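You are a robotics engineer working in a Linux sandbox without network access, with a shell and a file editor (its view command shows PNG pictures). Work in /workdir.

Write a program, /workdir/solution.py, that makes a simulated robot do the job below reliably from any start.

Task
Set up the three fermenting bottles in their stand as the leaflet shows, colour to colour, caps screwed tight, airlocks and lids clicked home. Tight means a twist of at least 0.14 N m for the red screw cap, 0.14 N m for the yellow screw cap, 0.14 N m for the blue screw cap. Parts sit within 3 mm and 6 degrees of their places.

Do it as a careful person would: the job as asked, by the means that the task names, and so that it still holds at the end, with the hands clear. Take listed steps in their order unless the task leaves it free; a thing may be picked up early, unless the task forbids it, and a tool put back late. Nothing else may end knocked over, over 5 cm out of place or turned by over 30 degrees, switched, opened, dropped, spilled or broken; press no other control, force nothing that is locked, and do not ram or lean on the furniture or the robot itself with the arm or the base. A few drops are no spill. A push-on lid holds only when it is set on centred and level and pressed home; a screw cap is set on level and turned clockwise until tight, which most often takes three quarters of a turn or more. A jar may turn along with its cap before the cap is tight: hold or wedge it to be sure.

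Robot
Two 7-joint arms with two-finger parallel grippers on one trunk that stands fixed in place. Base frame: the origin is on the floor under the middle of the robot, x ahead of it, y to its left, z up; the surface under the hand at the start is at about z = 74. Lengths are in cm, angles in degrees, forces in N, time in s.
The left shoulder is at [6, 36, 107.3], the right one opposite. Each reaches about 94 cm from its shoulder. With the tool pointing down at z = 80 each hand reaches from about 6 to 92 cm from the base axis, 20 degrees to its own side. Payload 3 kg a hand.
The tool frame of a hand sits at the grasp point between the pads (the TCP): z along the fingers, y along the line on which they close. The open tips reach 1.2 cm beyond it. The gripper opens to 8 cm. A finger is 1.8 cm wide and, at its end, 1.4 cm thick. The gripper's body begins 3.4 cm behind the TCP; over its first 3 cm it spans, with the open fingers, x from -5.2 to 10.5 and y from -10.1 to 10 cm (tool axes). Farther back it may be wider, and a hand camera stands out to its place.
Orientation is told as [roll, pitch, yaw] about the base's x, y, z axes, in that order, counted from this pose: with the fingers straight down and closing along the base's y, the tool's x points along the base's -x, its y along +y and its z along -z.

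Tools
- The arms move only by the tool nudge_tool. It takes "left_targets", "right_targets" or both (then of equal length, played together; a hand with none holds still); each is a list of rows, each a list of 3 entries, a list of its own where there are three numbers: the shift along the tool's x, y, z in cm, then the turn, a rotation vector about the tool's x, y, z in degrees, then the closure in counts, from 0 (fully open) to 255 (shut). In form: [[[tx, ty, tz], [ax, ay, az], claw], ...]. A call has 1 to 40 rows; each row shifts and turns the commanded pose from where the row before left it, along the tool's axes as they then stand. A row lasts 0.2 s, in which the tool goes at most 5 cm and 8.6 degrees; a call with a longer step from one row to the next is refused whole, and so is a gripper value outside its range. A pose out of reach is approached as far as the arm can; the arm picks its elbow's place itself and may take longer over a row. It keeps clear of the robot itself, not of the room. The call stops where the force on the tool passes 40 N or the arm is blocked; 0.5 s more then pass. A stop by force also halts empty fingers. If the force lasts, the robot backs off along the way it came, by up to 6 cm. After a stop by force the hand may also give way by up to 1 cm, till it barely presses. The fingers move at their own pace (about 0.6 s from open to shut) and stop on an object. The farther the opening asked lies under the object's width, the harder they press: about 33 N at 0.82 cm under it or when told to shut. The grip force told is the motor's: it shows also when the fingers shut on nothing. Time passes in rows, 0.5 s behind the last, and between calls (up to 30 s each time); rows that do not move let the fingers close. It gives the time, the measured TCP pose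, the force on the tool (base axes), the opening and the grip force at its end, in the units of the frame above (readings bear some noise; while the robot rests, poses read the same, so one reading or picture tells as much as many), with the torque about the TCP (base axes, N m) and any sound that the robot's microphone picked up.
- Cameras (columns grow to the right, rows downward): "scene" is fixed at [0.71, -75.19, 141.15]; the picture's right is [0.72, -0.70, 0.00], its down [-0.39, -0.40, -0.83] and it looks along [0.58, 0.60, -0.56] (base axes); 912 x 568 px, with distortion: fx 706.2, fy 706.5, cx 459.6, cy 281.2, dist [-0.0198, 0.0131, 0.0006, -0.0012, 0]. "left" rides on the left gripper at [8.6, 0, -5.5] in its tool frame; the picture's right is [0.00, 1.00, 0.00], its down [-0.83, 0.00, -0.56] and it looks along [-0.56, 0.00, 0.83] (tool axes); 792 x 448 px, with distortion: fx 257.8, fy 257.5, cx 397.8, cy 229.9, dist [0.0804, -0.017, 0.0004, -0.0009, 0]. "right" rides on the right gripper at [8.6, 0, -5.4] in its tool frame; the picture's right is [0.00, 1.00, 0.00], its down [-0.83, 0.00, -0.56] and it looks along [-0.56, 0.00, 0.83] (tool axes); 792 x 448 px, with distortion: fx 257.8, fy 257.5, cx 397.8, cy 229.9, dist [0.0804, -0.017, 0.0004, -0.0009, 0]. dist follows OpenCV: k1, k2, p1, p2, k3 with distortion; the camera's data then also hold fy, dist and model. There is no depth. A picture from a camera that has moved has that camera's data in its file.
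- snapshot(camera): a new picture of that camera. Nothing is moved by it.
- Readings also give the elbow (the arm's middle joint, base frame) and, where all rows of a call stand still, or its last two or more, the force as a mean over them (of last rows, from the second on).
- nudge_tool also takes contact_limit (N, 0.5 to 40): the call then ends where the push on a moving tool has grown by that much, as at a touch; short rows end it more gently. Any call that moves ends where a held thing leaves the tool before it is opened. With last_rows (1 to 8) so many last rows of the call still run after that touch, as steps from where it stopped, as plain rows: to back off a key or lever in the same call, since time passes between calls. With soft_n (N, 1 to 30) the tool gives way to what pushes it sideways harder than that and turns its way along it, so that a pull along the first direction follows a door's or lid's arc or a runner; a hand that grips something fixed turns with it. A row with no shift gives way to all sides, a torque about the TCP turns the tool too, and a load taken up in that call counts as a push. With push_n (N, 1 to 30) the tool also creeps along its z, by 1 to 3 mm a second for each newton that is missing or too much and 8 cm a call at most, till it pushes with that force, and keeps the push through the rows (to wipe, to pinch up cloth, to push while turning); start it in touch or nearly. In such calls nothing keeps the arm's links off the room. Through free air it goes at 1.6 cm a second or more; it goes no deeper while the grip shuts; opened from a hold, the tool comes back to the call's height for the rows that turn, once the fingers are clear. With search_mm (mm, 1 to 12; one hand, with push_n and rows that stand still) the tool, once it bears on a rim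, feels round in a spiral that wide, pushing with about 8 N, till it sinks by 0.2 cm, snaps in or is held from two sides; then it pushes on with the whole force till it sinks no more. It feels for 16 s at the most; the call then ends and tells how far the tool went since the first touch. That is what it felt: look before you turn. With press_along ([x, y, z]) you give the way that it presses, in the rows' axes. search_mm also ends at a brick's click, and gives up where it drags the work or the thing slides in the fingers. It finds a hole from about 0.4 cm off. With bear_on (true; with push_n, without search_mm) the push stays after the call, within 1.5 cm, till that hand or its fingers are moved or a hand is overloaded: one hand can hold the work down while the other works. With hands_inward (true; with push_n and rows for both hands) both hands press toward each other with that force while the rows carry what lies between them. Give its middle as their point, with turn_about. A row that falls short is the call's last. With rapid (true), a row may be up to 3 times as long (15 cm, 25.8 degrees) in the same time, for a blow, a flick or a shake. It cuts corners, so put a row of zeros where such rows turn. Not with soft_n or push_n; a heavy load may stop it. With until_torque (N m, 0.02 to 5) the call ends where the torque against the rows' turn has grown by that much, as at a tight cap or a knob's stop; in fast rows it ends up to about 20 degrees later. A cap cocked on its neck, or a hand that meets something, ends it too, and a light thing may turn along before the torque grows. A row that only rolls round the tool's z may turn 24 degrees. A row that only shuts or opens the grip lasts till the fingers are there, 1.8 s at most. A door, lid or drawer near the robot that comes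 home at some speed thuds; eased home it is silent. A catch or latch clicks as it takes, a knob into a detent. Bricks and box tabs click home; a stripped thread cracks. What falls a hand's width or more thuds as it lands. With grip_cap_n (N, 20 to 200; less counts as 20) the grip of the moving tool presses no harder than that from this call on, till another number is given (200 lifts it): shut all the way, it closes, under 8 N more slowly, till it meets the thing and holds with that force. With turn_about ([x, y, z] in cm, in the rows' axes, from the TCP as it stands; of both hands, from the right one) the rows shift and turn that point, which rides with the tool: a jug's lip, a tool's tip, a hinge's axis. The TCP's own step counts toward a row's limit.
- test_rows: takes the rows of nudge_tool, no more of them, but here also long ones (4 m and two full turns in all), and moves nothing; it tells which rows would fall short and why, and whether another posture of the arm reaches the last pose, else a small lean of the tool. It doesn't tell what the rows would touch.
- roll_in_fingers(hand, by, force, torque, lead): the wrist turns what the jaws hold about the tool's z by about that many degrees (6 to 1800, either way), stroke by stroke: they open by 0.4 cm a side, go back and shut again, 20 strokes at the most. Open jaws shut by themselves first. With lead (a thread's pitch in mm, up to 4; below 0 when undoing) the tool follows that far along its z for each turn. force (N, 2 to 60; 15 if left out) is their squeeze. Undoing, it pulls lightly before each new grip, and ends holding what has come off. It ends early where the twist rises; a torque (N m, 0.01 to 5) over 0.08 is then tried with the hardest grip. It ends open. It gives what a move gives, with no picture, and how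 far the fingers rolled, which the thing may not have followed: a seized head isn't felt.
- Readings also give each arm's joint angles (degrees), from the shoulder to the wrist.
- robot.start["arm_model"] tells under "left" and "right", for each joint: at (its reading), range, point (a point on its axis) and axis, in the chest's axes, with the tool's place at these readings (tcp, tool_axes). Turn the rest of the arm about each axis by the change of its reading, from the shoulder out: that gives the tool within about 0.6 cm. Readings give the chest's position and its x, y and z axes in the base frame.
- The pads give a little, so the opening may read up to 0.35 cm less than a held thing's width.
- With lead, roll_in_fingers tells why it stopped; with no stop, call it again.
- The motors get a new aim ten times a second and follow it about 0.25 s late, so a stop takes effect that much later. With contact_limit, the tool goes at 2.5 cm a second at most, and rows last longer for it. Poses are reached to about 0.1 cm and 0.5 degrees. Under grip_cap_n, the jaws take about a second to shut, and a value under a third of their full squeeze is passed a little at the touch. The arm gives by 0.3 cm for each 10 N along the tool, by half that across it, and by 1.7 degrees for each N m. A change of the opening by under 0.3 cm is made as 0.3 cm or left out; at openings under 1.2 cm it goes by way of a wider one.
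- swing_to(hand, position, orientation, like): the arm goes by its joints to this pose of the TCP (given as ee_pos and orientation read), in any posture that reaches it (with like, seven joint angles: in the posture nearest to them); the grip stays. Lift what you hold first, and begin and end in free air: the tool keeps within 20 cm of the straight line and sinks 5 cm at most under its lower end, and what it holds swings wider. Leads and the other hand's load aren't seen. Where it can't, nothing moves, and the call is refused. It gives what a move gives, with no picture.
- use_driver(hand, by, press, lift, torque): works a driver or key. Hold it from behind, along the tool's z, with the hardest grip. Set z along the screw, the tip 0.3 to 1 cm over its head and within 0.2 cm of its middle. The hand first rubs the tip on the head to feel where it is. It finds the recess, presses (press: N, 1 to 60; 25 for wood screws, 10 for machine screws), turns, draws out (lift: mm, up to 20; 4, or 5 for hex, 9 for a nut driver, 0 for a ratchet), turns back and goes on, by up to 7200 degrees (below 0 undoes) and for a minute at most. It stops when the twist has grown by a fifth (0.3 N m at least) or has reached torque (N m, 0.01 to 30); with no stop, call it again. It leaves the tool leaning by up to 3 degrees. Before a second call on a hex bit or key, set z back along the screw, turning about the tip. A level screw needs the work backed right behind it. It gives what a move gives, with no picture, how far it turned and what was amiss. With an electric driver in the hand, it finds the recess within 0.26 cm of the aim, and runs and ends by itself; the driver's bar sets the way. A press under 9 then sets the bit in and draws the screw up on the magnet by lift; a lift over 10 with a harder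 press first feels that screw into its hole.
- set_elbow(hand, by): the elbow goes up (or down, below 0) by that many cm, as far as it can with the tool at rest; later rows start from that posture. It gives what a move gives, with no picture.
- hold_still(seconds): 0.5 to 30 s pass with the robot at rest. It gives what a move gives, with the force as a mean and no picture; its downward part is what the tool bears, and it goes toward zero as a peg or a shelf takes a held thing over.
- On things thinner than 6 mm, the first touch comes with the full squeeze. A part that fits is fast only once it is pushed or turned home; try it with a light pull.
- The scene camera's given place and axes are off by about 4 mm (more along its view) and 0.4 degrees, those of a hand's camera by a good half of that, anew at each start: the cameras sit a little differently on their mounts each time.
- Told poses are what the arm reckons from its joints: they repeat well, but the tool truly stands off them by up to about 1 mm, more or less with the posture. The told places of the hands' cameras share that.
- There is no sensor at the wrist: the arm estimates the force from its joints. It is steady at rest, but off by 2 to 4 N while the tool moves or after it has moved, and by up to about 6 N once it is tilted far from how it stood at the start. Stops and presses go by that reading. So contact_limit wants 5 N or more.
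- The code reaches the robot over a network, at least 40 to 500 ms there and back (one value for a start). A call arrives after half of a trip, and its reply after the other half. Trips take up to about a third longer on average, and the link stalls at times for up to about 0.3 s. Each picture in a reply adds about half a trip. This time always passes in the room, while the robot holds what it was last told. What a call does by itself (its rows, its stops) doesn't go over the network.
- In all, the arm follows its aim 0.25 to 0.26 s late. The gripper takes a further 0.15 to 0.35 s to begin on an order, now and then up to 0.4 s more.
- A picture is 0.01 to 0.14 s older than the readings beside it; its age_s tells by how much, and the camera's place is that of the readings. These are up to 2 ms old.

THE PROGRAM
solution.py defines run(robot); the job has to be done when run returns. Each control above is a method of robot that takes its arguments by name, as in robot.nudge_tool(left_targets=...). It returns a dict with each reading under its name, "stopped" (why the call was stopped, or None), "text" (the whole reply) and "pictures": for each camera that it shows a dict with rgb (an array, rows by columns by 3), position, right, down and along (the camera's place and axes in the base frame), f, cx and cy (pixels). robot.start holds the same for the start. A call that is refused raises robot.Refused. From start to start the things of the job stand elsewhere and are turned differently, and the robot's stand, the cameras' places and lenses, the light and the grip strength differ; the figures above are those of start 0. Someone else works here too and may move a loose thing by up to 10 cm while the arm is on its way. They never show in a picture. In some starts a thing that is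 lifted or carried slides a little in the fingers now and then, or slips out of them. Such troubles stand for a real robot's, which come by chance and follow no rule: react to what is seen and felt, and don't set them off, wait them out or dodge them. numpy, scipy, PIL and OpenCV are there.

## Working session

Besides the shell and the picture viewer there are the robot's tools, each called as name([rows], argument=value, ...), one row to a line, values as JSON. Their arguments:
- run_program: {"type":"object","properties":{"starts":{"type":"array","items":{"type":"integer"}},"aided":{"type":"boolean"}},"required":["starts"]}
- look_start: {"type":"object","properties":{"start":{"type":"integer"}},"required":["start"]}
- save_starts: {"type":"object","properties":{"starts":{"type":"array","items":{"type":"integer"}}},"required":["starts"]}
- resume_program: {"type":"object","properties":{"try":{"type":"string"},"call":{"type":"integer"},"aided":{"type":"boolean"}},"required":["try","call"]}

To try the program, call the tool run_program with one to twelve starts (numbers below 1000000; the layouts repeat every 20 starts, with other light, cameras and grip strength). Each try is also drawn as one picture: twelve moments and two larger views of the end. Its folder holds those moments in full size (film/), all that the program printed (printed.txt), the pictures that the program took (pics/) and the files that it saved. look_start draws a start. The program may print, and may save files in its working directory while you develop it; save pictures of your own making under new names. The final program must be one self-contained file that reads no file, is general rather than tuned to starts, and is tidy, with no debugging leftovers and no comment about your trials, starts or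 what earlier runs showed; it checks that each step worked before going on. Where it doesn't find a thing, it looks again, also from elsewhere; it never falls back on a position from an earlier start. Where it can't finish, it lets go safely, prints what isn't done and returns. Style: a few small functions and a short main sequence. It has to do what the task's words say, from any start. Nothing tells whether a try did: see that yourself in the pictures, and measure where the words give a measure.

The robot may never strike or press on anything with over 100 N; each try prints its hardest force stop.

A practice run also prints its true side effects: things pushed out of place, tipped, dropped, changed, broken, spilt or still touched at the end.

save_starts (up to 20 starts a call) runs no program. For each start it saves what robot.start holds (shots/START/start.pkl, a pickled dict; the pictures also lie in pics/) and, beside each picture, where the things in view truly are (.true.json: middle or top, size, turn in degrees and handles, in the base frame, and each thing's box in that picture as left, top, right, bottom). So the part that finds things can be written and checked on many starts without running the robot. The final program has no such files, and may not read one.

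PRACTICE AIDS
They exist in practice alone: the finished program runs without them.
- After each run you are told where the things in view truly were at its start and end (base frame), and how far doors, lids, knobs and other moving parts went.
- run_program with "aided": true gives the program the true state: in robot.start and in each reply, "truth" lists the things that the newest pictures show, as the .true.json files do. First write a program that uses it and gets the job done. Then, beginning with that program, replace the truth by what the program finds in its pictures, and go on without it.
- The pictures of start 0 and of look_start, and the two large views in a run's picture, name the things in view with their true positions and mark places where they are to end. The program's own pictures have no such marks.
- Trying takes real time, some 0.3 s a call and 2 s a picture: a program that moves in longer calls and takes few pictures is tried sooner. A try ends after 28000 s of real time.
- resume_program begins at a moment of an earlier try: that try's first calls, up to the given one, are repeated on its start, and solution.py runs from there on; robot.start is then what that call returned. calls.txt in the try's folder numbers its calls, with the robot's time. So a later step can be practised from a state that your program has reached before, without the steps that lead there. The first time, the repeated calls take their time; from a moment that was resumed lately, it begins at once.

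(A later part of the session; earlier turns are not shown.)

View /tmp/a.png

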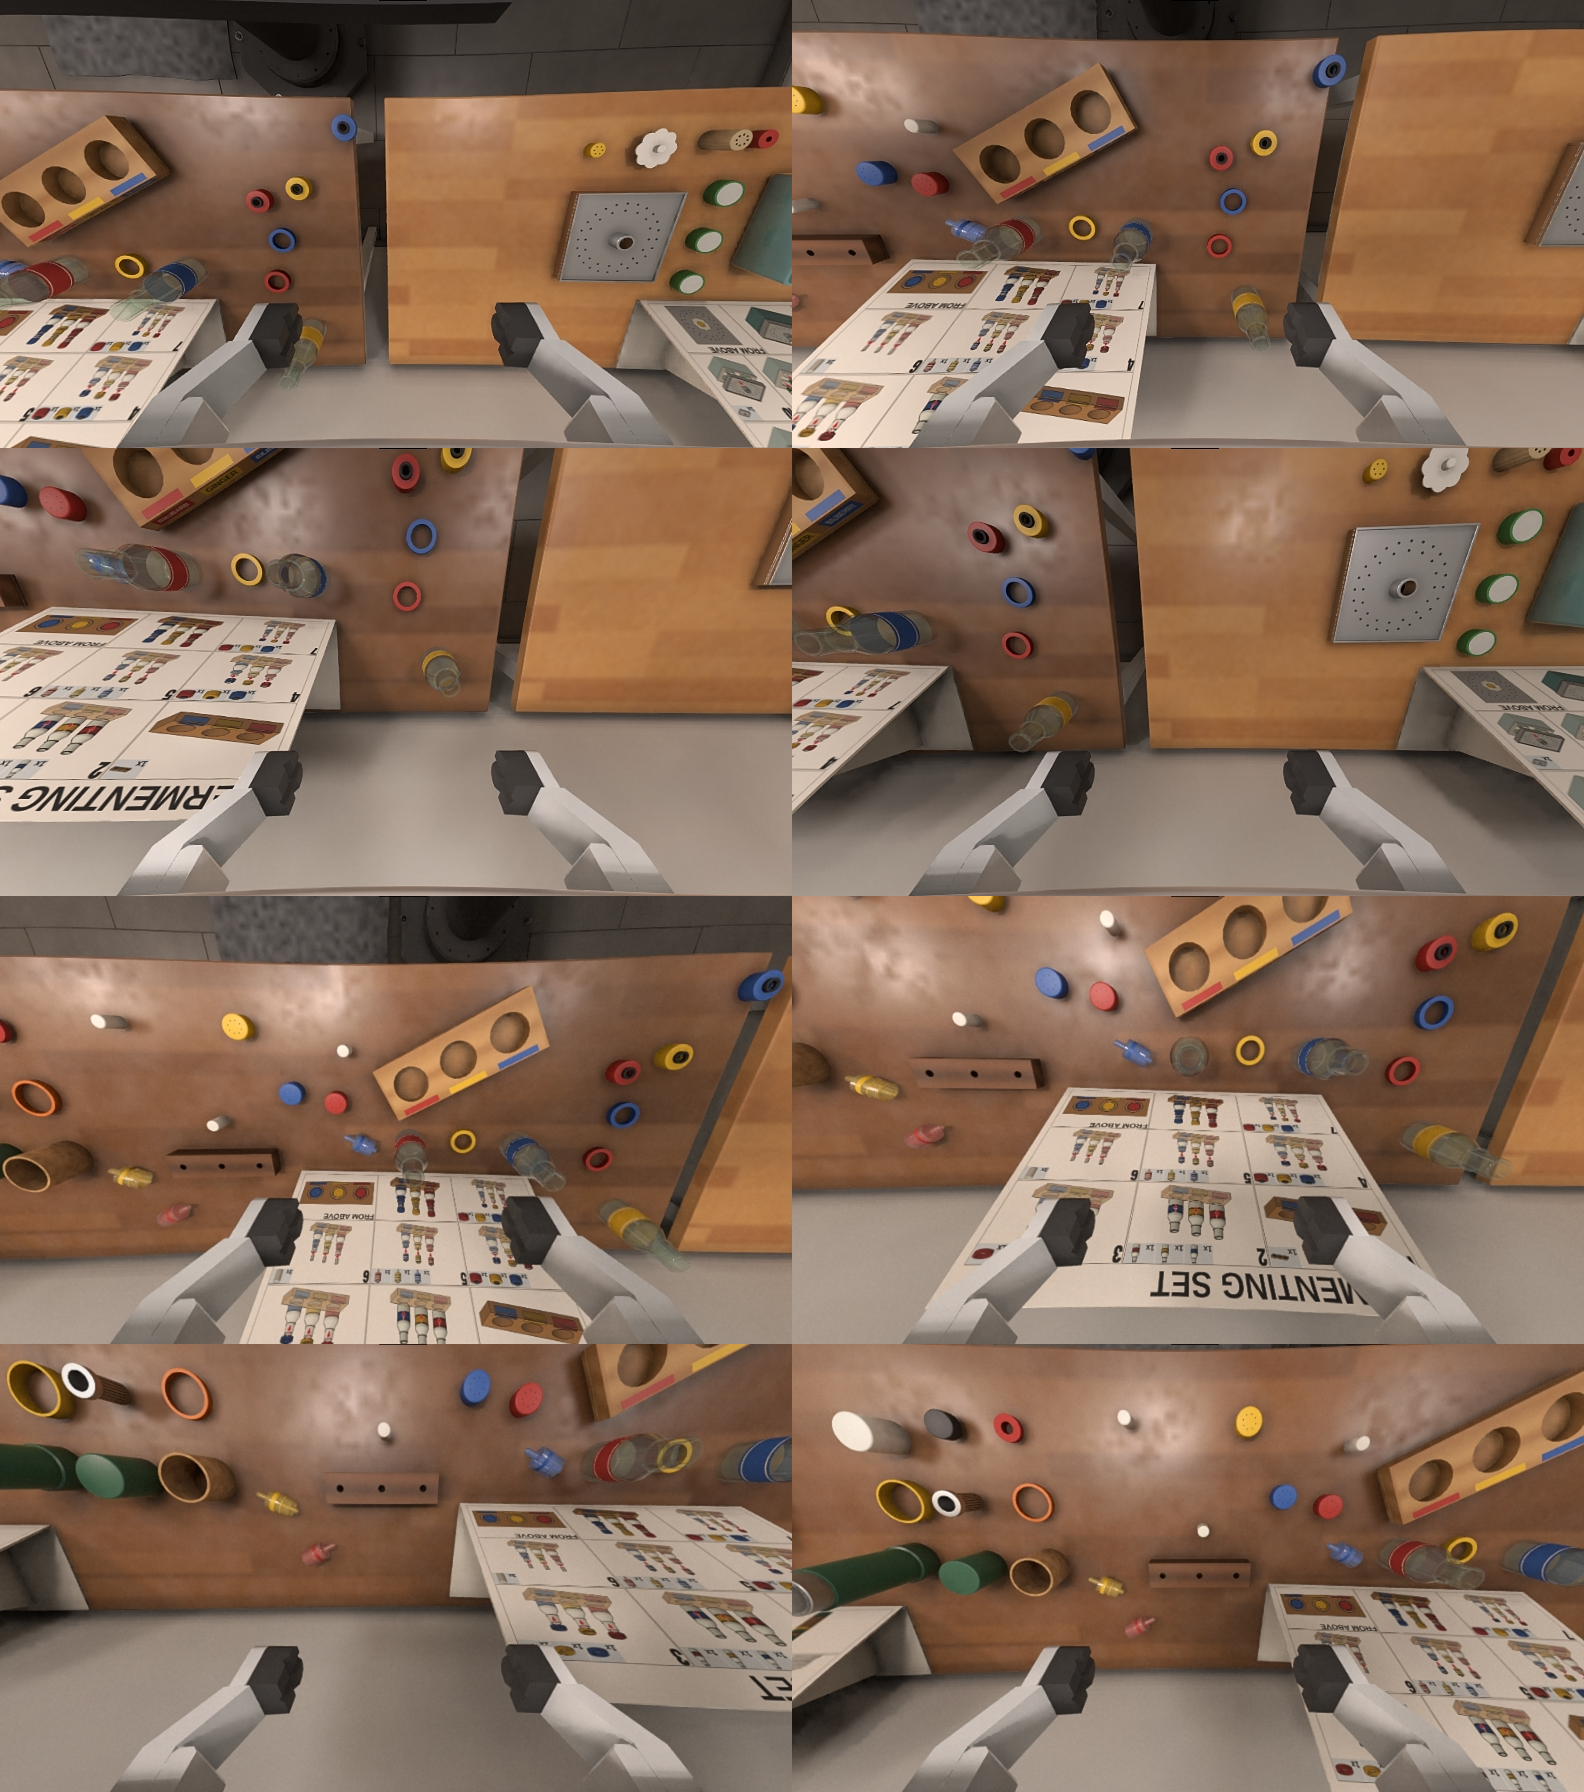

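```bash
cd /workdir && wc -l src/*.py && cat src/a_model.py src/b_see.py
```

```text
   99 src/a_model.py
  158 src/b_see.py
  133 src/c_fit.py
  148 src/d_world.py
  178 src/e_arm.py
  138 src/f_plan.py
  361 src/g_job.py
 1215 total
"""Sets up three fermenting bottles in their stand. Lengths in cm, angles in degrees, forces in N."""
from dataclasses import dataclass, field, replace

import cv2
import numpy as np
from scipy import ndimage
from scipy.spatial import cKDTree
from scipy.spatial.transform import Rotation

UP = np.array([0.0, 0.0, 1.0])
TABLE = 74.0
COLOURS = ("yellow", "red", "blue")  # the middle one first, while there is most room round it
STEPS = ("bottle", "ring", "cap", "airlock", "bell", "lid")

# ---------------------------------------------------------------- the parts and the hand

# A part is a pile of tubes about its axis: outer radius, inner radius, from, to, share of its colour.
TUBES = {
    "bottle": [(2.72, 0, -3.58, -0.08, 1), (2.71, 0, -3.59, -0.07, 0), (2.73, 0, -3.12, -0.62, 1)],
    "ring": [(2.2, 1.57, -0.4, 0.53, 1)],
    "cap": [(1.84, 0, -1.1, 0.68, 1), (0.9, 0.48, 0.68, 1.12, 0), (0.49, 0, 0.68, 0.69, 0)],
    "airlock": [(1.5, 0, -1.19, 2.3, 0.9), (1.25, 0, 2.3, 2.35, 0.9), (1.52, 0, -0.43, 0.16, 1),
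                (1.52, 0, 1.06, 1.08, 1), (0.4, 0, -3.02, 3.06, 0.8)],
    "bell": [(0.9, 0, -1.47, 1.53, 1)],
    "lid": [(1.8, 0, -0.92, 1.02, 1)],
}
RADIUS = {"bottle": 2.7, "ring": 2.2, "cap": 1.85, "airlock": 1.5, "bell": 0.9, "lid": 1.8}
HALF = {"bottle": 6.3, "ring": 0.5, "cap": 1.15, "airlock": 3.05, "bell": 1.55, "lid": 1.0}
WIDTH = {"bottle": 3.0, "ring": 4.4, "cap": 3.65, "airlock": 3.0, "bell": 1.8, "lid": 3.6}  # where it is held
# Height of each mounted part's middle over the table.
SEAT = {"bottle": 7.3, "ring": 11.2, "cap": 13.4, "airlock": 15.8, "bell": 17.6, "lid": 18.6}
STAND_SIZE = np.array([25.0, 9.0, 3.0])
HOLE = {"red": -8.0, "yellow": 0.0, "blue": 8.0}
HOLE_RADIUS, STRIP_ASIDE = 2.78, -3.8


@dataclass(eq=False)
class Part:
    """A round part. Its axis points to the end that is on top once it is mounted."""
    kind: str
    colour: str
    centre: np.ndarray
    axis: np.ndarray
    score: float = 0.0

    def __str__(self):
        return f"{self.colour} {self.kind}"

    @property
    def lying(self):
        return abs(self.axis[2]) < 0.5


def unit(v):
    return v / np.maximum(np.linalg.norm(v, axis=-1, keepdims=True), 1e-9)


def heading(yaw):
    a = np.radians(yaw)
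    return np.stack([np.cos(a), np.sin(a), 0 * a], -1)


def azimuth(v):
    return np.degrees(np.arctan2(v[..., 1], v[..., 0]))


def turn(vector):
    return Rotation.from_rotvec(vector, degrees=True).as_matrix()


def across(axis):
    """Two unit vectors square to the axis and to each other."""
    u = unit(np.cross(axis, UP if abs(axis[2]) < 0.9 else [1.0, 0, 0]))
    return u, np.cross(axis, u)


def grid(*ranges):
    return np.stack(np.meshgrid(*ranges, indexing="ij"), -1)


def peak(values):
    return np.unravel_index(values.argmax(), values.shape)


def hand_balls(opening):
    """Balls (x, y, z, radius) that fill the hand, in the tool frame; the first ten are the fingers."""
    finger = [(0.7, 0.5, 0.8), (0.75, -0.4, 0.9), (1.2, -1.4, 1.0), (1.6, -2.3, 1.1), (1.7, -3.2, 1.1)]
    balls = [(0, s * (opening / 2 + y), z, r) for s in (-1, 1) for y, z, r in finger]
    balls += [(x, y, -4.7, 1.35) for x in (-0.9, 0.9) for y in np.linspace(-9, 9, 11)]
    balls += [(0, y, z, 2.6) for y in np.linspace(-7.8, 7.8, 7) for z in (-6.5, -9)]
    balls += [(-3.8, 0, -5.7, 1.9), (9.3, 0, -6.4, 2.3), (6.5, 0, -8.2, 1.5), (4, 0, -9, 1.5)]
    balls += [(0, 0, z, 5.0) for z in (-13.5, -17, -21, -25)]
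    balls += [(5, s * 5, -13, 2.8) for s in (-1, 1)]
    return np.array(balls, float)


HAND = len(hand_balls(0))


# ---------------------------------------------------------------- seeing

def ramp(x, low, high):
    return np.clip((x - low) / (high - low), 0, 1)


class Camera:
    """What is learnt about a hand camera: its white, its shift and turn on the mount, its arm's offset."""

    def __init__(self, picture):
        rgb = picture["rgb"]
        fingers = np.concatenate([rgb[-48:-8, 150:200], rgb[-48:-8, -192:-142]]).reshape(-1, 3)
        self.white = 2.05 * np.median(fingers, 0).astype(np.float32)
        self.fix, self.offset = np.zeros(6), np.zeros(3)


class View:
    """One picture, with a map of each part colour. balls are the fingers, in the base frame."""

    def __init__(self, picture, camera, balls):
        self.lens, self.camera, self.balls = picture, camera, balls
        self.told_axes = np.array([picture[k] for k in ("right", "down", "along")], float)
        self.rgb = cv2.GaussianBlur(picture["rgb"].astype(np.float32), (0, 0), 0.6) / camera.white
        r, g, b = np.log(self.rgb + 0.02).transpose(2, 0, 1)
        warm, lemon, lit = r - g, g - b, ramp(self.rgb.max(2), 0.07, 0.16)
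        self.maps = {
            "red": ramp(warm - 0.8 * np.maximum(lemon, 0), 0.18, 0.62) * lit,
            "yellow": ramp(lemon - 1.1 * warm, 0.1, 0.54) * ramp(warm, 0, 0.08) * lit,
            "blue": ramp(-lemon, 0.02, 0.38) * lit,
            "white": ramp(abs(warm) + abs(lemon), 0.42, 0.2) * ramp(self.rgb[..., 1], 0.15, 0.38),
        }

    @property
    def eye(self):
        return self.lens["position"] + self.camera.offset + self.camera.fix[:3] @ self.told_axes

    @property
    def axes(self):
        return turn(self.camera.fix[3:]).T @ self.told_axes

    def project(self, points):
        x, y, z = np.moveaxis((points - self.eye) @ self.axes.T, -1, 0)
        x, y = x / np.maximum(z, 0.1), y / np.maximum(z, 0.1)
        k1, k2, p1, p2, k3 = self.lens["dist"]
        r2 = np.minimum(x * x + y * y, 3.5)
        k = 1 + r2 * (k1 + r2 * (k2 + r2 * k3))
        u = x * k + 2 * p1 * x * y + p2 * (r2 + 2 * x * x)
        v = y * k + 2 * p2 * x * y + p1 * (r2 + 2 * y * y)
        return np.stack([self.lens["f"] * u + self.lens["cx"], self.lens["fy"] * v + self.lens["cy"]], -1)

    def ray(self, pixel):
        k = self.lens
        matrix = np.array([[k["f"], 0, k["cx"]], [0, k["fy"], k["cy"]], [0, 0, 1]])
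        x, y = cv2.undistortPoints(np.array([[pixel]], float), matrix, np.array(k["dist"], float))[0, 0]
        return np.array([x, y, 1]) @ self.axes

    def at_height(self, ray, z):
        return self.eye + ray * (z - self.eye[2]) / min(ray[2], -1e-3)

    def sample(self, image, points):
        """The image at a two-dimensional array of points."""
        return cv2.remap(image, self.project(points).astype(np.float32), None, cv2.INTER_LINEAR)

    def shows(self, points):
        """Which points are in the picture and not behind a finger."""
        pixels = self.project(points)
        inside = ((pixels > 3) & (pixels < np.array(self.rgb.shape[1::-1]) - 4)).all(-1)
        rays, balls = points - self.eye, self.balls[:, :3] - self.eye
        nearest = unit(rays) @ balls.T
        hit = (balls ** 2).sum(1) - nearest ** 2 < (self.balls[:, 3] + 0.15) ** 2
        return inside & ~(hit & (nearest < np.linalg.norm(rays, axis=-1)[..., None] + 0.5)).any(-1)

    def blobs(self, colour):
        """Rays through the middles of the patches of a colour."""
        _, _, stats, middles = cv2.connectedComponentsWithStats((self.maps[colour] > 0.35).astype(np.uint8))
        return [self.ray(m) for m, s in zip(middles[1:], stats[1:]) if 25 < s[cv2.CC_STAT_AREA] < 12000]


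def cast(parts, eye, rays):
    """How far each unit ray goes till it meets one of the parts, and the share of colour there."""
    depth, paint = np.full(rays.shape[:-1], np.inf), np.zeros(rays.shape[:-1], np.float32)
    for part in parts:
        start = eye - part.centre
        height, climb = start @ part.axis, rays @ part.axis + 1e-9
        slant = 1 - climb ** 2 + 1e-8
        middle = (height * climb - rays @ start) / slant
        miss = start @ start - height ** 2 - slant * middle ** 2
        for outer, inner, low, high, share in TUBES[part.kind]:
            body, bore = (np.sqrt(np.maximum(r * r - miss, 0) / slant) for r in (outer, inner))
            ends = np.sort([(low - height) / climb, (high - height) / climb], 0)
            enter = np.maximum(ends[0], middle - body)
            enter = np.where(abs(enter - middle) < bore, middle + bore, enter)
            hit = (enter < np.minimum(ends[1], middle + body)) & (enter < depth)
            depth[hit], paint[hit] = enter[hit], share
    return depth, paint


def painted_middle(part):
    return part.centre + part.axis * np.mean(TUBES[part.kind][0][2:4])


def match(view, part, slack):
    """The part, slid level by up to slack to where its colour fits best; its score is the overlap."""
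    step, middle = 0.15, painted_middle(part)
    size, play = int((np.hypot(RADIUS[part.kind], min(HALF[part.kind], 3)) + 0.5) / step), int(slack / step)
    axes = np.array(across(unit(middle - view.eye)))
    span = np.arange(-size - play, size + play + 1) * step
    points = middle + grid(span, span) @ axes
    inner = slice(play, len(span) - play)
    depth, paint = cast([part], view.eye, unit(points[inner, inner] - view.eye))
    window = cv2.dilate(np.isfinite(depth).astype(np.float32), cv2.getStructuringElement(cv2.MORPH_ELLIPSE, (9, 9)))
    visible, glassy = view.shows(points[inner, inner]), part.kind in ("bottle", "airlock")
    paint, window = paint * visible, window * visible
    seen = ramp(view.sample(view.maps[part.colour], points), *((0, 0.5) if glassy else (0.4, 0.9)))
    both, found = cv2.matchTemplate(seen, paint, cv2.TM_CCORR), cv2.matchTemplate(seen ** 2, window, cv2.TM_CCORR)
    overlap = both / (found + (paint ** 2).sum() - both + 1e-6)
    best = peak(overlap)
    moved = view.at_height(middle + (np.array(best) - play) * step @ axes - view.eye, middle[2])
    return replace(part, centre=part.centre + moved - middle, score=float(overlap[best]))


def resting(kind, colour, where, axis):
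    """A part that rests on the table with its coloured piece over the given place."""
    part = Part(kind, colour, np.zeros(3), axis)
    part.centre = np.append((where - painted_middle(part))[:2], TABLE + (RADIUS if part.lying else HALF)[kind])
    return part


def apart(a, b):
    return np.linalg.norm((a - b)[..., :2], axis=-1)


def confirm(views, part, slack=0.75):
    """The part as several views see it; near views count most, those that it is hidden from least."""
    fits = [match(v, part, slack) for v in views]
    scores = np.array([p.score for p in fits])
    weights = (0.1 + ramp(scores, 0.4, 0.7)) / [np.sum((v.eye - part.centre) ** 2) for v in views]
    centre = np.average([p.centre for p in fits], 0, weights * (scores + 0.01) ** 3)
    return replace(part, centre=centre, score=np.average(scores, 0, weights))


def candidates(views, kind, colour, axes, near):
    """All places that near accepts where such a part may rest, with the best of the given axes."""
    height = painted_middle(resting(kind, colour, np.zeros(3), axes[0]))[2]
    spots = [(v, v.at_height(ray, height)) for v in views for ray in v.blobs(colour)]
    rough = [match(v, resting(kind, colour, w, axes[0]), 2.4 if kind == "bottle" else 1.2) for v, w in spots if near(w)]
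    tried, found = [], []
    for guess in sorted(rough, key=lambda p: -p.score):
        where = painted_middle(guess)
        good = sorted((v for v in views if v.shows(where)), key=lambda v: np.linalg.norm(v.eye - where))
        if guess.score > 0.4 and good and all(apart(where, w) > 1.2 for w in tried):
            tried.append(where)
            if confirm(good, guess).score > 0.35:
                poses = [confirm(good[:3], resting(kind, colour, where, a), 1.0) for a in axes]
                found.append(confirm(good, max(poses, key=lambda p: p.score)))
    return sorted(found, key=lambda p: -p.score)
```

```bash
cd /workdir && cat src/c_fit.py src/d_world.py
```

```text
# ---------------------------------------------------------------- fitting outlines to edges

def circle(centre, axis, radius, spacing=0.3):
    """Points on a circle, and its direction at each."""
    u, v = across(axis)
    angle = np.linspace(0, 2 * np.pi, max(8, int(2 * np.pi * radius / spacing)), endpoint=False)[:, None]
    return centre + radius * (np.cos(angle) * u + np.sin(angle) * v), np.cos(angle) * v - np.sin(angle) * u


def line(start, end, spacing=0.3):
    """Points on a line, short of its ends, and its direction at each."""
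    shares = np.linspace(0, 1, max(2, int(np.linalg.norm(end - start) / spacing)) + 2)[1:-1, None]
    return start + shares * (end - start), np.tile(unit(end - start), (len(shares), 1))


def visible_edges(view, curves, hiders):
    points, directions = (np.vstack(side) for side in zip(*curves))
    rays = points - view.eye
    clear = cast(hiders, view.eye, unit(rays))[0] > np.linalg.norm(rays, axis=1) - 0.06
    keep = clear & view.shows(points)
    return points[keep], directions[keep]


def part_edges(view, parts, hiders=()):
    """The rims and side outlines of parts that a view shows."""
    curves = []
    for part in parts:
        towards = view.eye - part.centre
        towards -= part.axis * (towards @ part.axis)
        distance, towards = np.linalg.norm(towards), unit(towards)
        for outer, inner, low, high, _ in TUBES[part.kind]:
            ends = [part.centre + h * part.axis for h in (low, high)]
            curves += [circle(end, part.axis, r) for end in ends for r in (outer, inner) if r]
            if distance > outer:
                lean = outer / distance
                for side in (-1, 1):
                    out = lean * towards + side * np.sqrt(1 - lean ** 2) * np.cross(part.axis, towards)
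                    curves.append(line(*(end + (outer + 0.002) * out for end in ends), 0.2))
    return visible_edges(view, curves, [*parts, *hiders])


def nearest_edges(view, pixels, normals, reach):
    """How far along each normal the picture has an edge, and how clear that is (0 to 1)."""
    along = np.arange(-reach - 1, reach + 1.01, 0.5)
    strips = (pixels[:, None] + along[:, None] * normals[:, None]).astype(np.float32)
    profile = cv2.remap(view.rgb, strips, None, cv2.INTER_CUBIC, borderMode=cv2.BORDER_REPLICATE)
    slope = np.linalg.norm(profile[:, 2:] - profile[:, :-2], axis=2)
    before, here, after, along = slope[:, :-2], slope[:, 1:-1], slope[:, 2:], along[2:-2]
    peaks = here * ((here >= before) & (here > after))
    best = np.arange(len(pixels)), np.argmax(np.sqrt(peaks) * np.exp(-0.5 * (along / reach) ** 2), 1)
    between = 0.25 * (before - after) / np.minimum(before - 2 * here + after, -1e-6)
    return along[best[1]] + np.clip(between[best], -0.5, 0.5), ramp(peaks[best], 0.012, 0.04)


def fit_edges(views, edges, pivot, basis, spread, reaches):
    """Moves a rigid outline onto the pictures' edges.

    spread is how far off it may be: three shifts and three turns about pivot, in the rows of basis, and
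    with six more also the camera's fix. Returns the shift, the turn and the share of the outline found.
    """
    pairs = [(v, e) for v, e in zip(views, edges) if len(e[0])]
    spread, first_fix = np.array(spread, float), views[0].camera.fix
    x = np.zeros(len(spread))
    if not pairs:
        return np.zeros(3), np.eye(3), 0.0

    def pixels(x, step=0.0):
        views[0].camera.fix = first_fix + (x[6:] if len(x) > 6 else 0)
        turned = turn(x[3:6] @ basis).T
        return np.vstack([v.project((p + step * d - pivot) @ turned + pivot + x[:3] @ basis) for v, (p, d) in pairs])

    cuts = np.cumsum([len(e[0]) for _, e in pairs])[:-1]
    for reach in reaches:
        start = pixels(x)
        normals = unit(pixels(x, 0.02) - start)[:, ::-1] * [1, -1]
        found = [nearest_edges(v, p, n, reach) for (v, _), p, n in zip(pairs, np.split(start, cuts), np.split(normals, cuts))]
        miss, clear = np.hstack(found)
        slopes = np.array([((pixels(x + 1e-3 * e) - start) * normals).sum(1) / 1e-3 for e in np.eye(len(x))])
        for _ in range(4):
            weights = 0.25 * clear / (1 + (3 * miss / reach) ** 2)
            change = np.linalg.solve(slopes * weights @ slopes.T + np.diag(spread ** -2), slopes * weights @ miss - x / spread ** 2)
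            x, miss = x + change, miss - change @ slopes
    pixels(x)
    return x[:3] @ basis, turn(x[3:6] @ basis), float(np.mean(clear * (abs(miss) < 1)))


def refine(views, parts, spread, reaches=(4, 3, 2, 2), basis=np.eye(3), hiders=()):
    """The last of some rigidly joined parts, after fitting them all to the edges."""
    last = parts[-1]
    edges = [part_edges(v, parts, hiders) for v in views]
    shift, turned, found = fit_edges(views, edges, last.centre, basis, spread, reaches)
    return replace(last, centre=last.centre + shift, axis=turned @ last.axis, score=found)


@dataclass
class Stand:
    """The middle of the stand's top, and the heading from the red hole to the blue one."""
    top: np.ndarray
    yaw: float
    score: float = 0.0

    def at(self, along, aside=0.0):
        return self.top + np.multiply.outer(along, heading(self.yaw)) + np.multiply.outer(aside, heading(self.yaw + 90))

    def border(self, along, aside, length, width, lift=0.0):
        corners = self.at(along + length / 2 * np.array([-1, 1, 1, -1]), aside + width / 2 * np.array([-1, -1, 1, 1]))
        return [line(a + lift * UP, b + lift * UP, 0.5) for a, b in zip(corners, np.roll(corners, 1, 0))]

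    def refined(self, views, spread, reaches, hiders=()):
        curves = self.border(0, 0, *STAND_SIZE[:2])
        for along in HOLE.values():
            curves += [circle(self.at(along), UP, HOLE_RADIUS, 0.5), *self.border(along, STRIP_ASIDE, 6, 1, 0.05)]
        edges = [visible_edges(v, curves, hiders) for v in views]
        shift, turned, found = fit_edges(views, edges, self.top, np.eye(3), spread, reaches)
        return Stand(self.top + shift, self.yaw + azimuth(turned[:, 0]), found)


def find_stand(views):
    """The stand, by its row of red, yellow and blue strips; None where there is none."""
    def strips(stand):
        spots = {c: stand.at(HOLE[c] + np.linspace(-2.5, 2.5, 9), STRIP_ASIDE)[None] for c in COLOURS}
        return sum(min(v.sample(v.maps[c], spots[c]).mean() for c in COLOURS) for v in views)

    guesses = []
    for view in views:
        reds, blues = ([view.at_height(r, TABLE + STAND_SIZE[2]) for r in view.blobs(c)] for c in ("red", "blue"))
        for red, blue in ((r, b) for r in reds for b in blues if abs(apart(r, b) - 16) < 2):
            yaw = azimuth(blue - red)
            guesses.append(Stand((red + blue) / 2 - STRIP_ASIDE * heading(yaw + 90), yaw))
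    fits = [g.refined(views, [2, 2, 1e-3, 1e-3, 1e-3, 5], (6, 5, 4, 3)) for g in sorted(guesses, key=strips)[-5:]]
    return max((f for f in fits if strips(f) > 0.5), key=lambda f: f.score, default=None)


# ---------------------------------------------------------------- what is on the table

CELL = 0.5
FLOOR_PLAN = grid(np.arange(20, 105, CELL), np.arange(-100, 70, CELL), [TABLE])[:, :, 0]
LEAFLET_RISE, LEAFLET_DEPTH, WALL_GAP = 29.5, 10.0, 0.5


def backdrop(views, stand):
    """The feet of the leaflet and of the wall (two points each), from where the table gives way to white."""
    shown = np.array([v.shows(FLOOR_PLAN) for v in views])
    white = (shown * [v.sample(v.maps["white"], FLOOR_PLAN) for v in views]).sum(0) / np.maximum(shown.sum(0), 1)
    rise = np.roll(white, -1, 0) - np.roll(white, 2, 0)
    xs, ys = FLOOR_PLAN[:, 0, 0], FLOOR_PLAN[0, :, 1]
    middle = np.searchsorted(ys, stand.top[1])
    tracks = xs[:, None] + np.linspace(-0.12, 0.12, 25)[:, None, None] * (ys - ys[middle])
    lines = ndimage.map_coordinates(rise, np.broadcast_arrays((tracks - xs[0]) / CELL, np.arange(len(ys))), order=1)
    right, left = (np.cumsum(half[..., :80] - 0.45, -1) for half in (lines[..., middle::-1], lines[..., middle:]))
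    front = peak(np.where(xs > stand.top[0], right.max(-1) + left.max(-1) - 0.5 * xs, -np.inf))
    back = peak(np.where(xs > xs[front[1]] + LEAFLET_DEPTH, lines.sum(-1), -np.inf))
    ends = [middle - right[front].argmax() - 1, middle + left[front].argmax() + 1]
    return [np.array([[track[i], ys[i], TABLE] for i in span])
            for track, span in ((tracks[front], ends), (tracks[back] + WALL_GAP, [0, -1]))]


def sheet(foot, top, spacing):
    """Points all over a four-sided sheet that is swept from the line foot by the vector top."""
    along, up = (np.linspace(0, 1, int(np.linalg.norm(v) / spacing) + 2) for v in (foot[1] - foot[0], top))
    return (foot[0] + grid(along, up) @ [foot[1] - foot[0], top]).reshape(-1, 3)


def agreement(views, points):
    """How well the views agree on the fine detail at a level array of points (0 to 1)."""
    total, squares, count = 0, 0, 0
    for view in views:
        shown = cv2.erode(view.shows(points).astype(np.float32), np.ones((7, 7)))
        flat = np.log(view.sample(view.rgb, points) + 0.03)
        detail = (flat - cv2.GaussianBlur(flat, (0, 0), 1.5)) * shown[..., None]
        detail /= np.sqrt(cv2.GaussianBlur((detail ** 2).sum(-1), (0, 0), 1.5) + 6e-4)[..., None]
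        total, squares, count = total + detail, squares + (detail ** 2).sum(-1), count + shown
    return cv2.GaussianBlur(((total ** 2).sum(-1) - squares) / np.maximum(count * (count - 1), 12), (0, 0), 1.5)


def relief(views):
    """Points on whatever stands on the table: where the views agree better than elsewhere on the same rays."""
    space = FLOOR_PLAN + np.arange(28)[:, None, None, None] * UP
    scores = np.array([agreement(views, level) for level in space])
    likely = (scores > 0.3) & (scores == scores.max(0))
    points, scores, beaten = space[likely], scores[likely], 0
    for view in views:
        shown, best = view.shows(points), np.zeros(view.rgb.shape[:2])
        columns, rows = view.project(points[shown]).astype(int).T
        np.maximum.at(best, (rows, columns), scores[shown])
        best = cv2.dilate(best, np.ones((3, 3)))
        beaten += np.bincount(np.flatnonzero(shown), best[rows, columns] > scores[shown] + 0.15, len(points))
    points = points[(beaten < 2) & (points[:, 2] > TABLE + 1) & (points[:, 2] < TABLE + 9)]  # higher ones are false matches
    squat = points * [1, 1, 0.25]
    return points[cKDTree(squat).query_ball_point(squat, 1.2, return_length=True) >= 18]


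def skin(part):
    """Points all over a part."""
    tubes = [(2.7, 0, -6.3, 1.6, 0), (1.7, 0, 1.6, 6.3, 0)] if part.kind == "bottle" else TUBES[part.kind]
    return np.vstack([circle(part.centre + h * part.axis, part.axis, outer, 0.6)[0]
                      for outer, _, low, high, _ in tubes for h in np.linspace(low, high, int(high - low) + 2)])


def resting_axes(kind, fallen):
    lying = list(heading(np.arange(0, 360, 20.0)))
    return lying if kind == "airlock" else [UP] + lying * (fallen and kind != "ring")


@dataclass
class World:
    """The stand, the loose and the mounted parts, all else that is in the hands' way, and spots on the table."""
    stand: Stand
    leaflet: np.ndarray = None
    wall: np.ndarray = None
    clutter: np.ndarray = None
    spots: np.ndarray = None
    loose: list = field(default_factory=list)
    stacks: dict = field(default_factory=lambda: {c: [] for c in COLOURS})

    def open_table(self, points):
        """Which points lie where a loose part can: before the wall, and beside the stand and the leaflet."""
        x, y = points[..., 0], points[..., 1]
        local = (points - self.stand.top) @ heading(self.stand.yaw + np.array([0, 90])).T
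        behind = (x > np.interp(y, *self.leaflet.T[1::-1]) - 0.5) & (y > self.leaflet[0, 1]) & (y < self.leaflet[1, 1])
        inside = (x > 20) & (x < self.wall[:, 0].max()) & (abs(y) < 95)
        return inside & ~behind & (abs(local) > STAND_SIZE[:2] / 2).any(-1)

    def find_parts(self, views, fallen=False):
        """Gives each part that is not mounted yet the place that suits it best, one part to a place."""
        wanted = [(k, "white" if k == "bell" else c) for c in COLOURS for k in STEPS[len(self.stacks[c]):]]
        offers = [p for k, c in sorted(set(wanted)) for p in candidates(views, k, c, resting_axes(k, fallen), self.open_table)]
        self.loose = []
        for part in sorted(offers, key=lambda p: 0.004 * max(0, apart(p.centre, self.stand.top) - 50) - p.score):
            free = all(apart(part.centre, p.centre) > 0.8 * (RADIUS[part.kind] + RADIUS[p.kind]) for p in self.loose)
            if part.score > 0.6 and free and (part.kind, part.colour) in wanted:
                wanted.remove((part.kind, part.colour))
                self.loose.append(part)

    def find_clutter(self, views):
        tops = relief(views)
        tops = tops[self.open_table(tops)]
        known = cKDTree(np.vstack([self.stand_points(), *map(skin, self.loose)])[:, :2])
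        tops = tops[known.query(tops[:, :2])[0] > 2]
        self.clutter = np.vstack([tops[tops[:, 2] - d > TABLE] - d * UP for d in np.arange(0, 9, 1.5)])

    def find_spots(self):
        """Places between the parts, which are sure to be on the table."""
        places = np.array([p.centre[:2] for p in self.loose] + [self.stand.top[:2]])
        middles = np.unique(4 * np.round((places + places[:, None]).reshape(-1, 2) / 8), axis=0)
        spots = np.insert(middles, 2, TABLE, axis=1)
        self.spots = spots[self.open_table(spots) & (spots[:, 0] > places[:, 0].min() + 3)]

    def stand_points(self):
        along, aside = grid(np.linspace(-12.5, 12.5, 41), np.linspace(-4.5, 4.5, 16)).reshape(-1, 2).T
        return np.vstack([self.stand.at(along, aside) - d * UP for d in (0, 1.5)])

    def obstacles(self, without=()):
        parts = [p for p in self.loose + sum(self.stacks.values(), []) if p not in without]
        slant, back = np.array([LEAFLET_DEPTH, 0, LEAFLET_RISE]), np.array([LEAFLET_DEPTH + 6, 0, 0])
        room = [sheet(self.leaflet, slant, 0.8), sheet(self.leaflet, back, 1.0), sheet(self.wall, 60 * UP, 1.0)]
        return cKDTree(np.vstack([*room, self.clutter, self.stand_points(), *map(skin, parts)]))

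    def seat(self, kind, colour):
        """Where a part belongs: on the axis of what is mounted already."""
        stack = self.stacks[colour]
        x, y, _ = stack[-1].centre if stack else self.stand.at(HOLE[colour])
        return Part(kind, "white" if kind == "bell" else colour, np.array([x, y, TABLE + SEAT[kind]]), UP)

    def loose_for(self, seat):
        parts = [p for p in self.loose if (p.kind, p.colour) == (seat.kind, seat.colour)]
        if not parts:
            raise Failed(f"the {seat} is not to be seen")
        return parts

    def stack_for(self, part):
        """The colour of the stack that a part is meant for."""
        return part.colour if part.colour in COLOURS else min(COLOURS, key=lambda c: len(self.stacks[c]))

    def ahead(self, kind):
        """The world as it will be once all parts of this kind are mounted, but with those still lying about too."""
        step = STEPS.index(kind)
        stacks = {c: [self.seat(k, c) for k in STEPS[:step + 1]] for c in COLOURS}
        return replace(self, stacks=stacks, loose=[p for p in self.loose if p.kind in STEPS[step:]])
```

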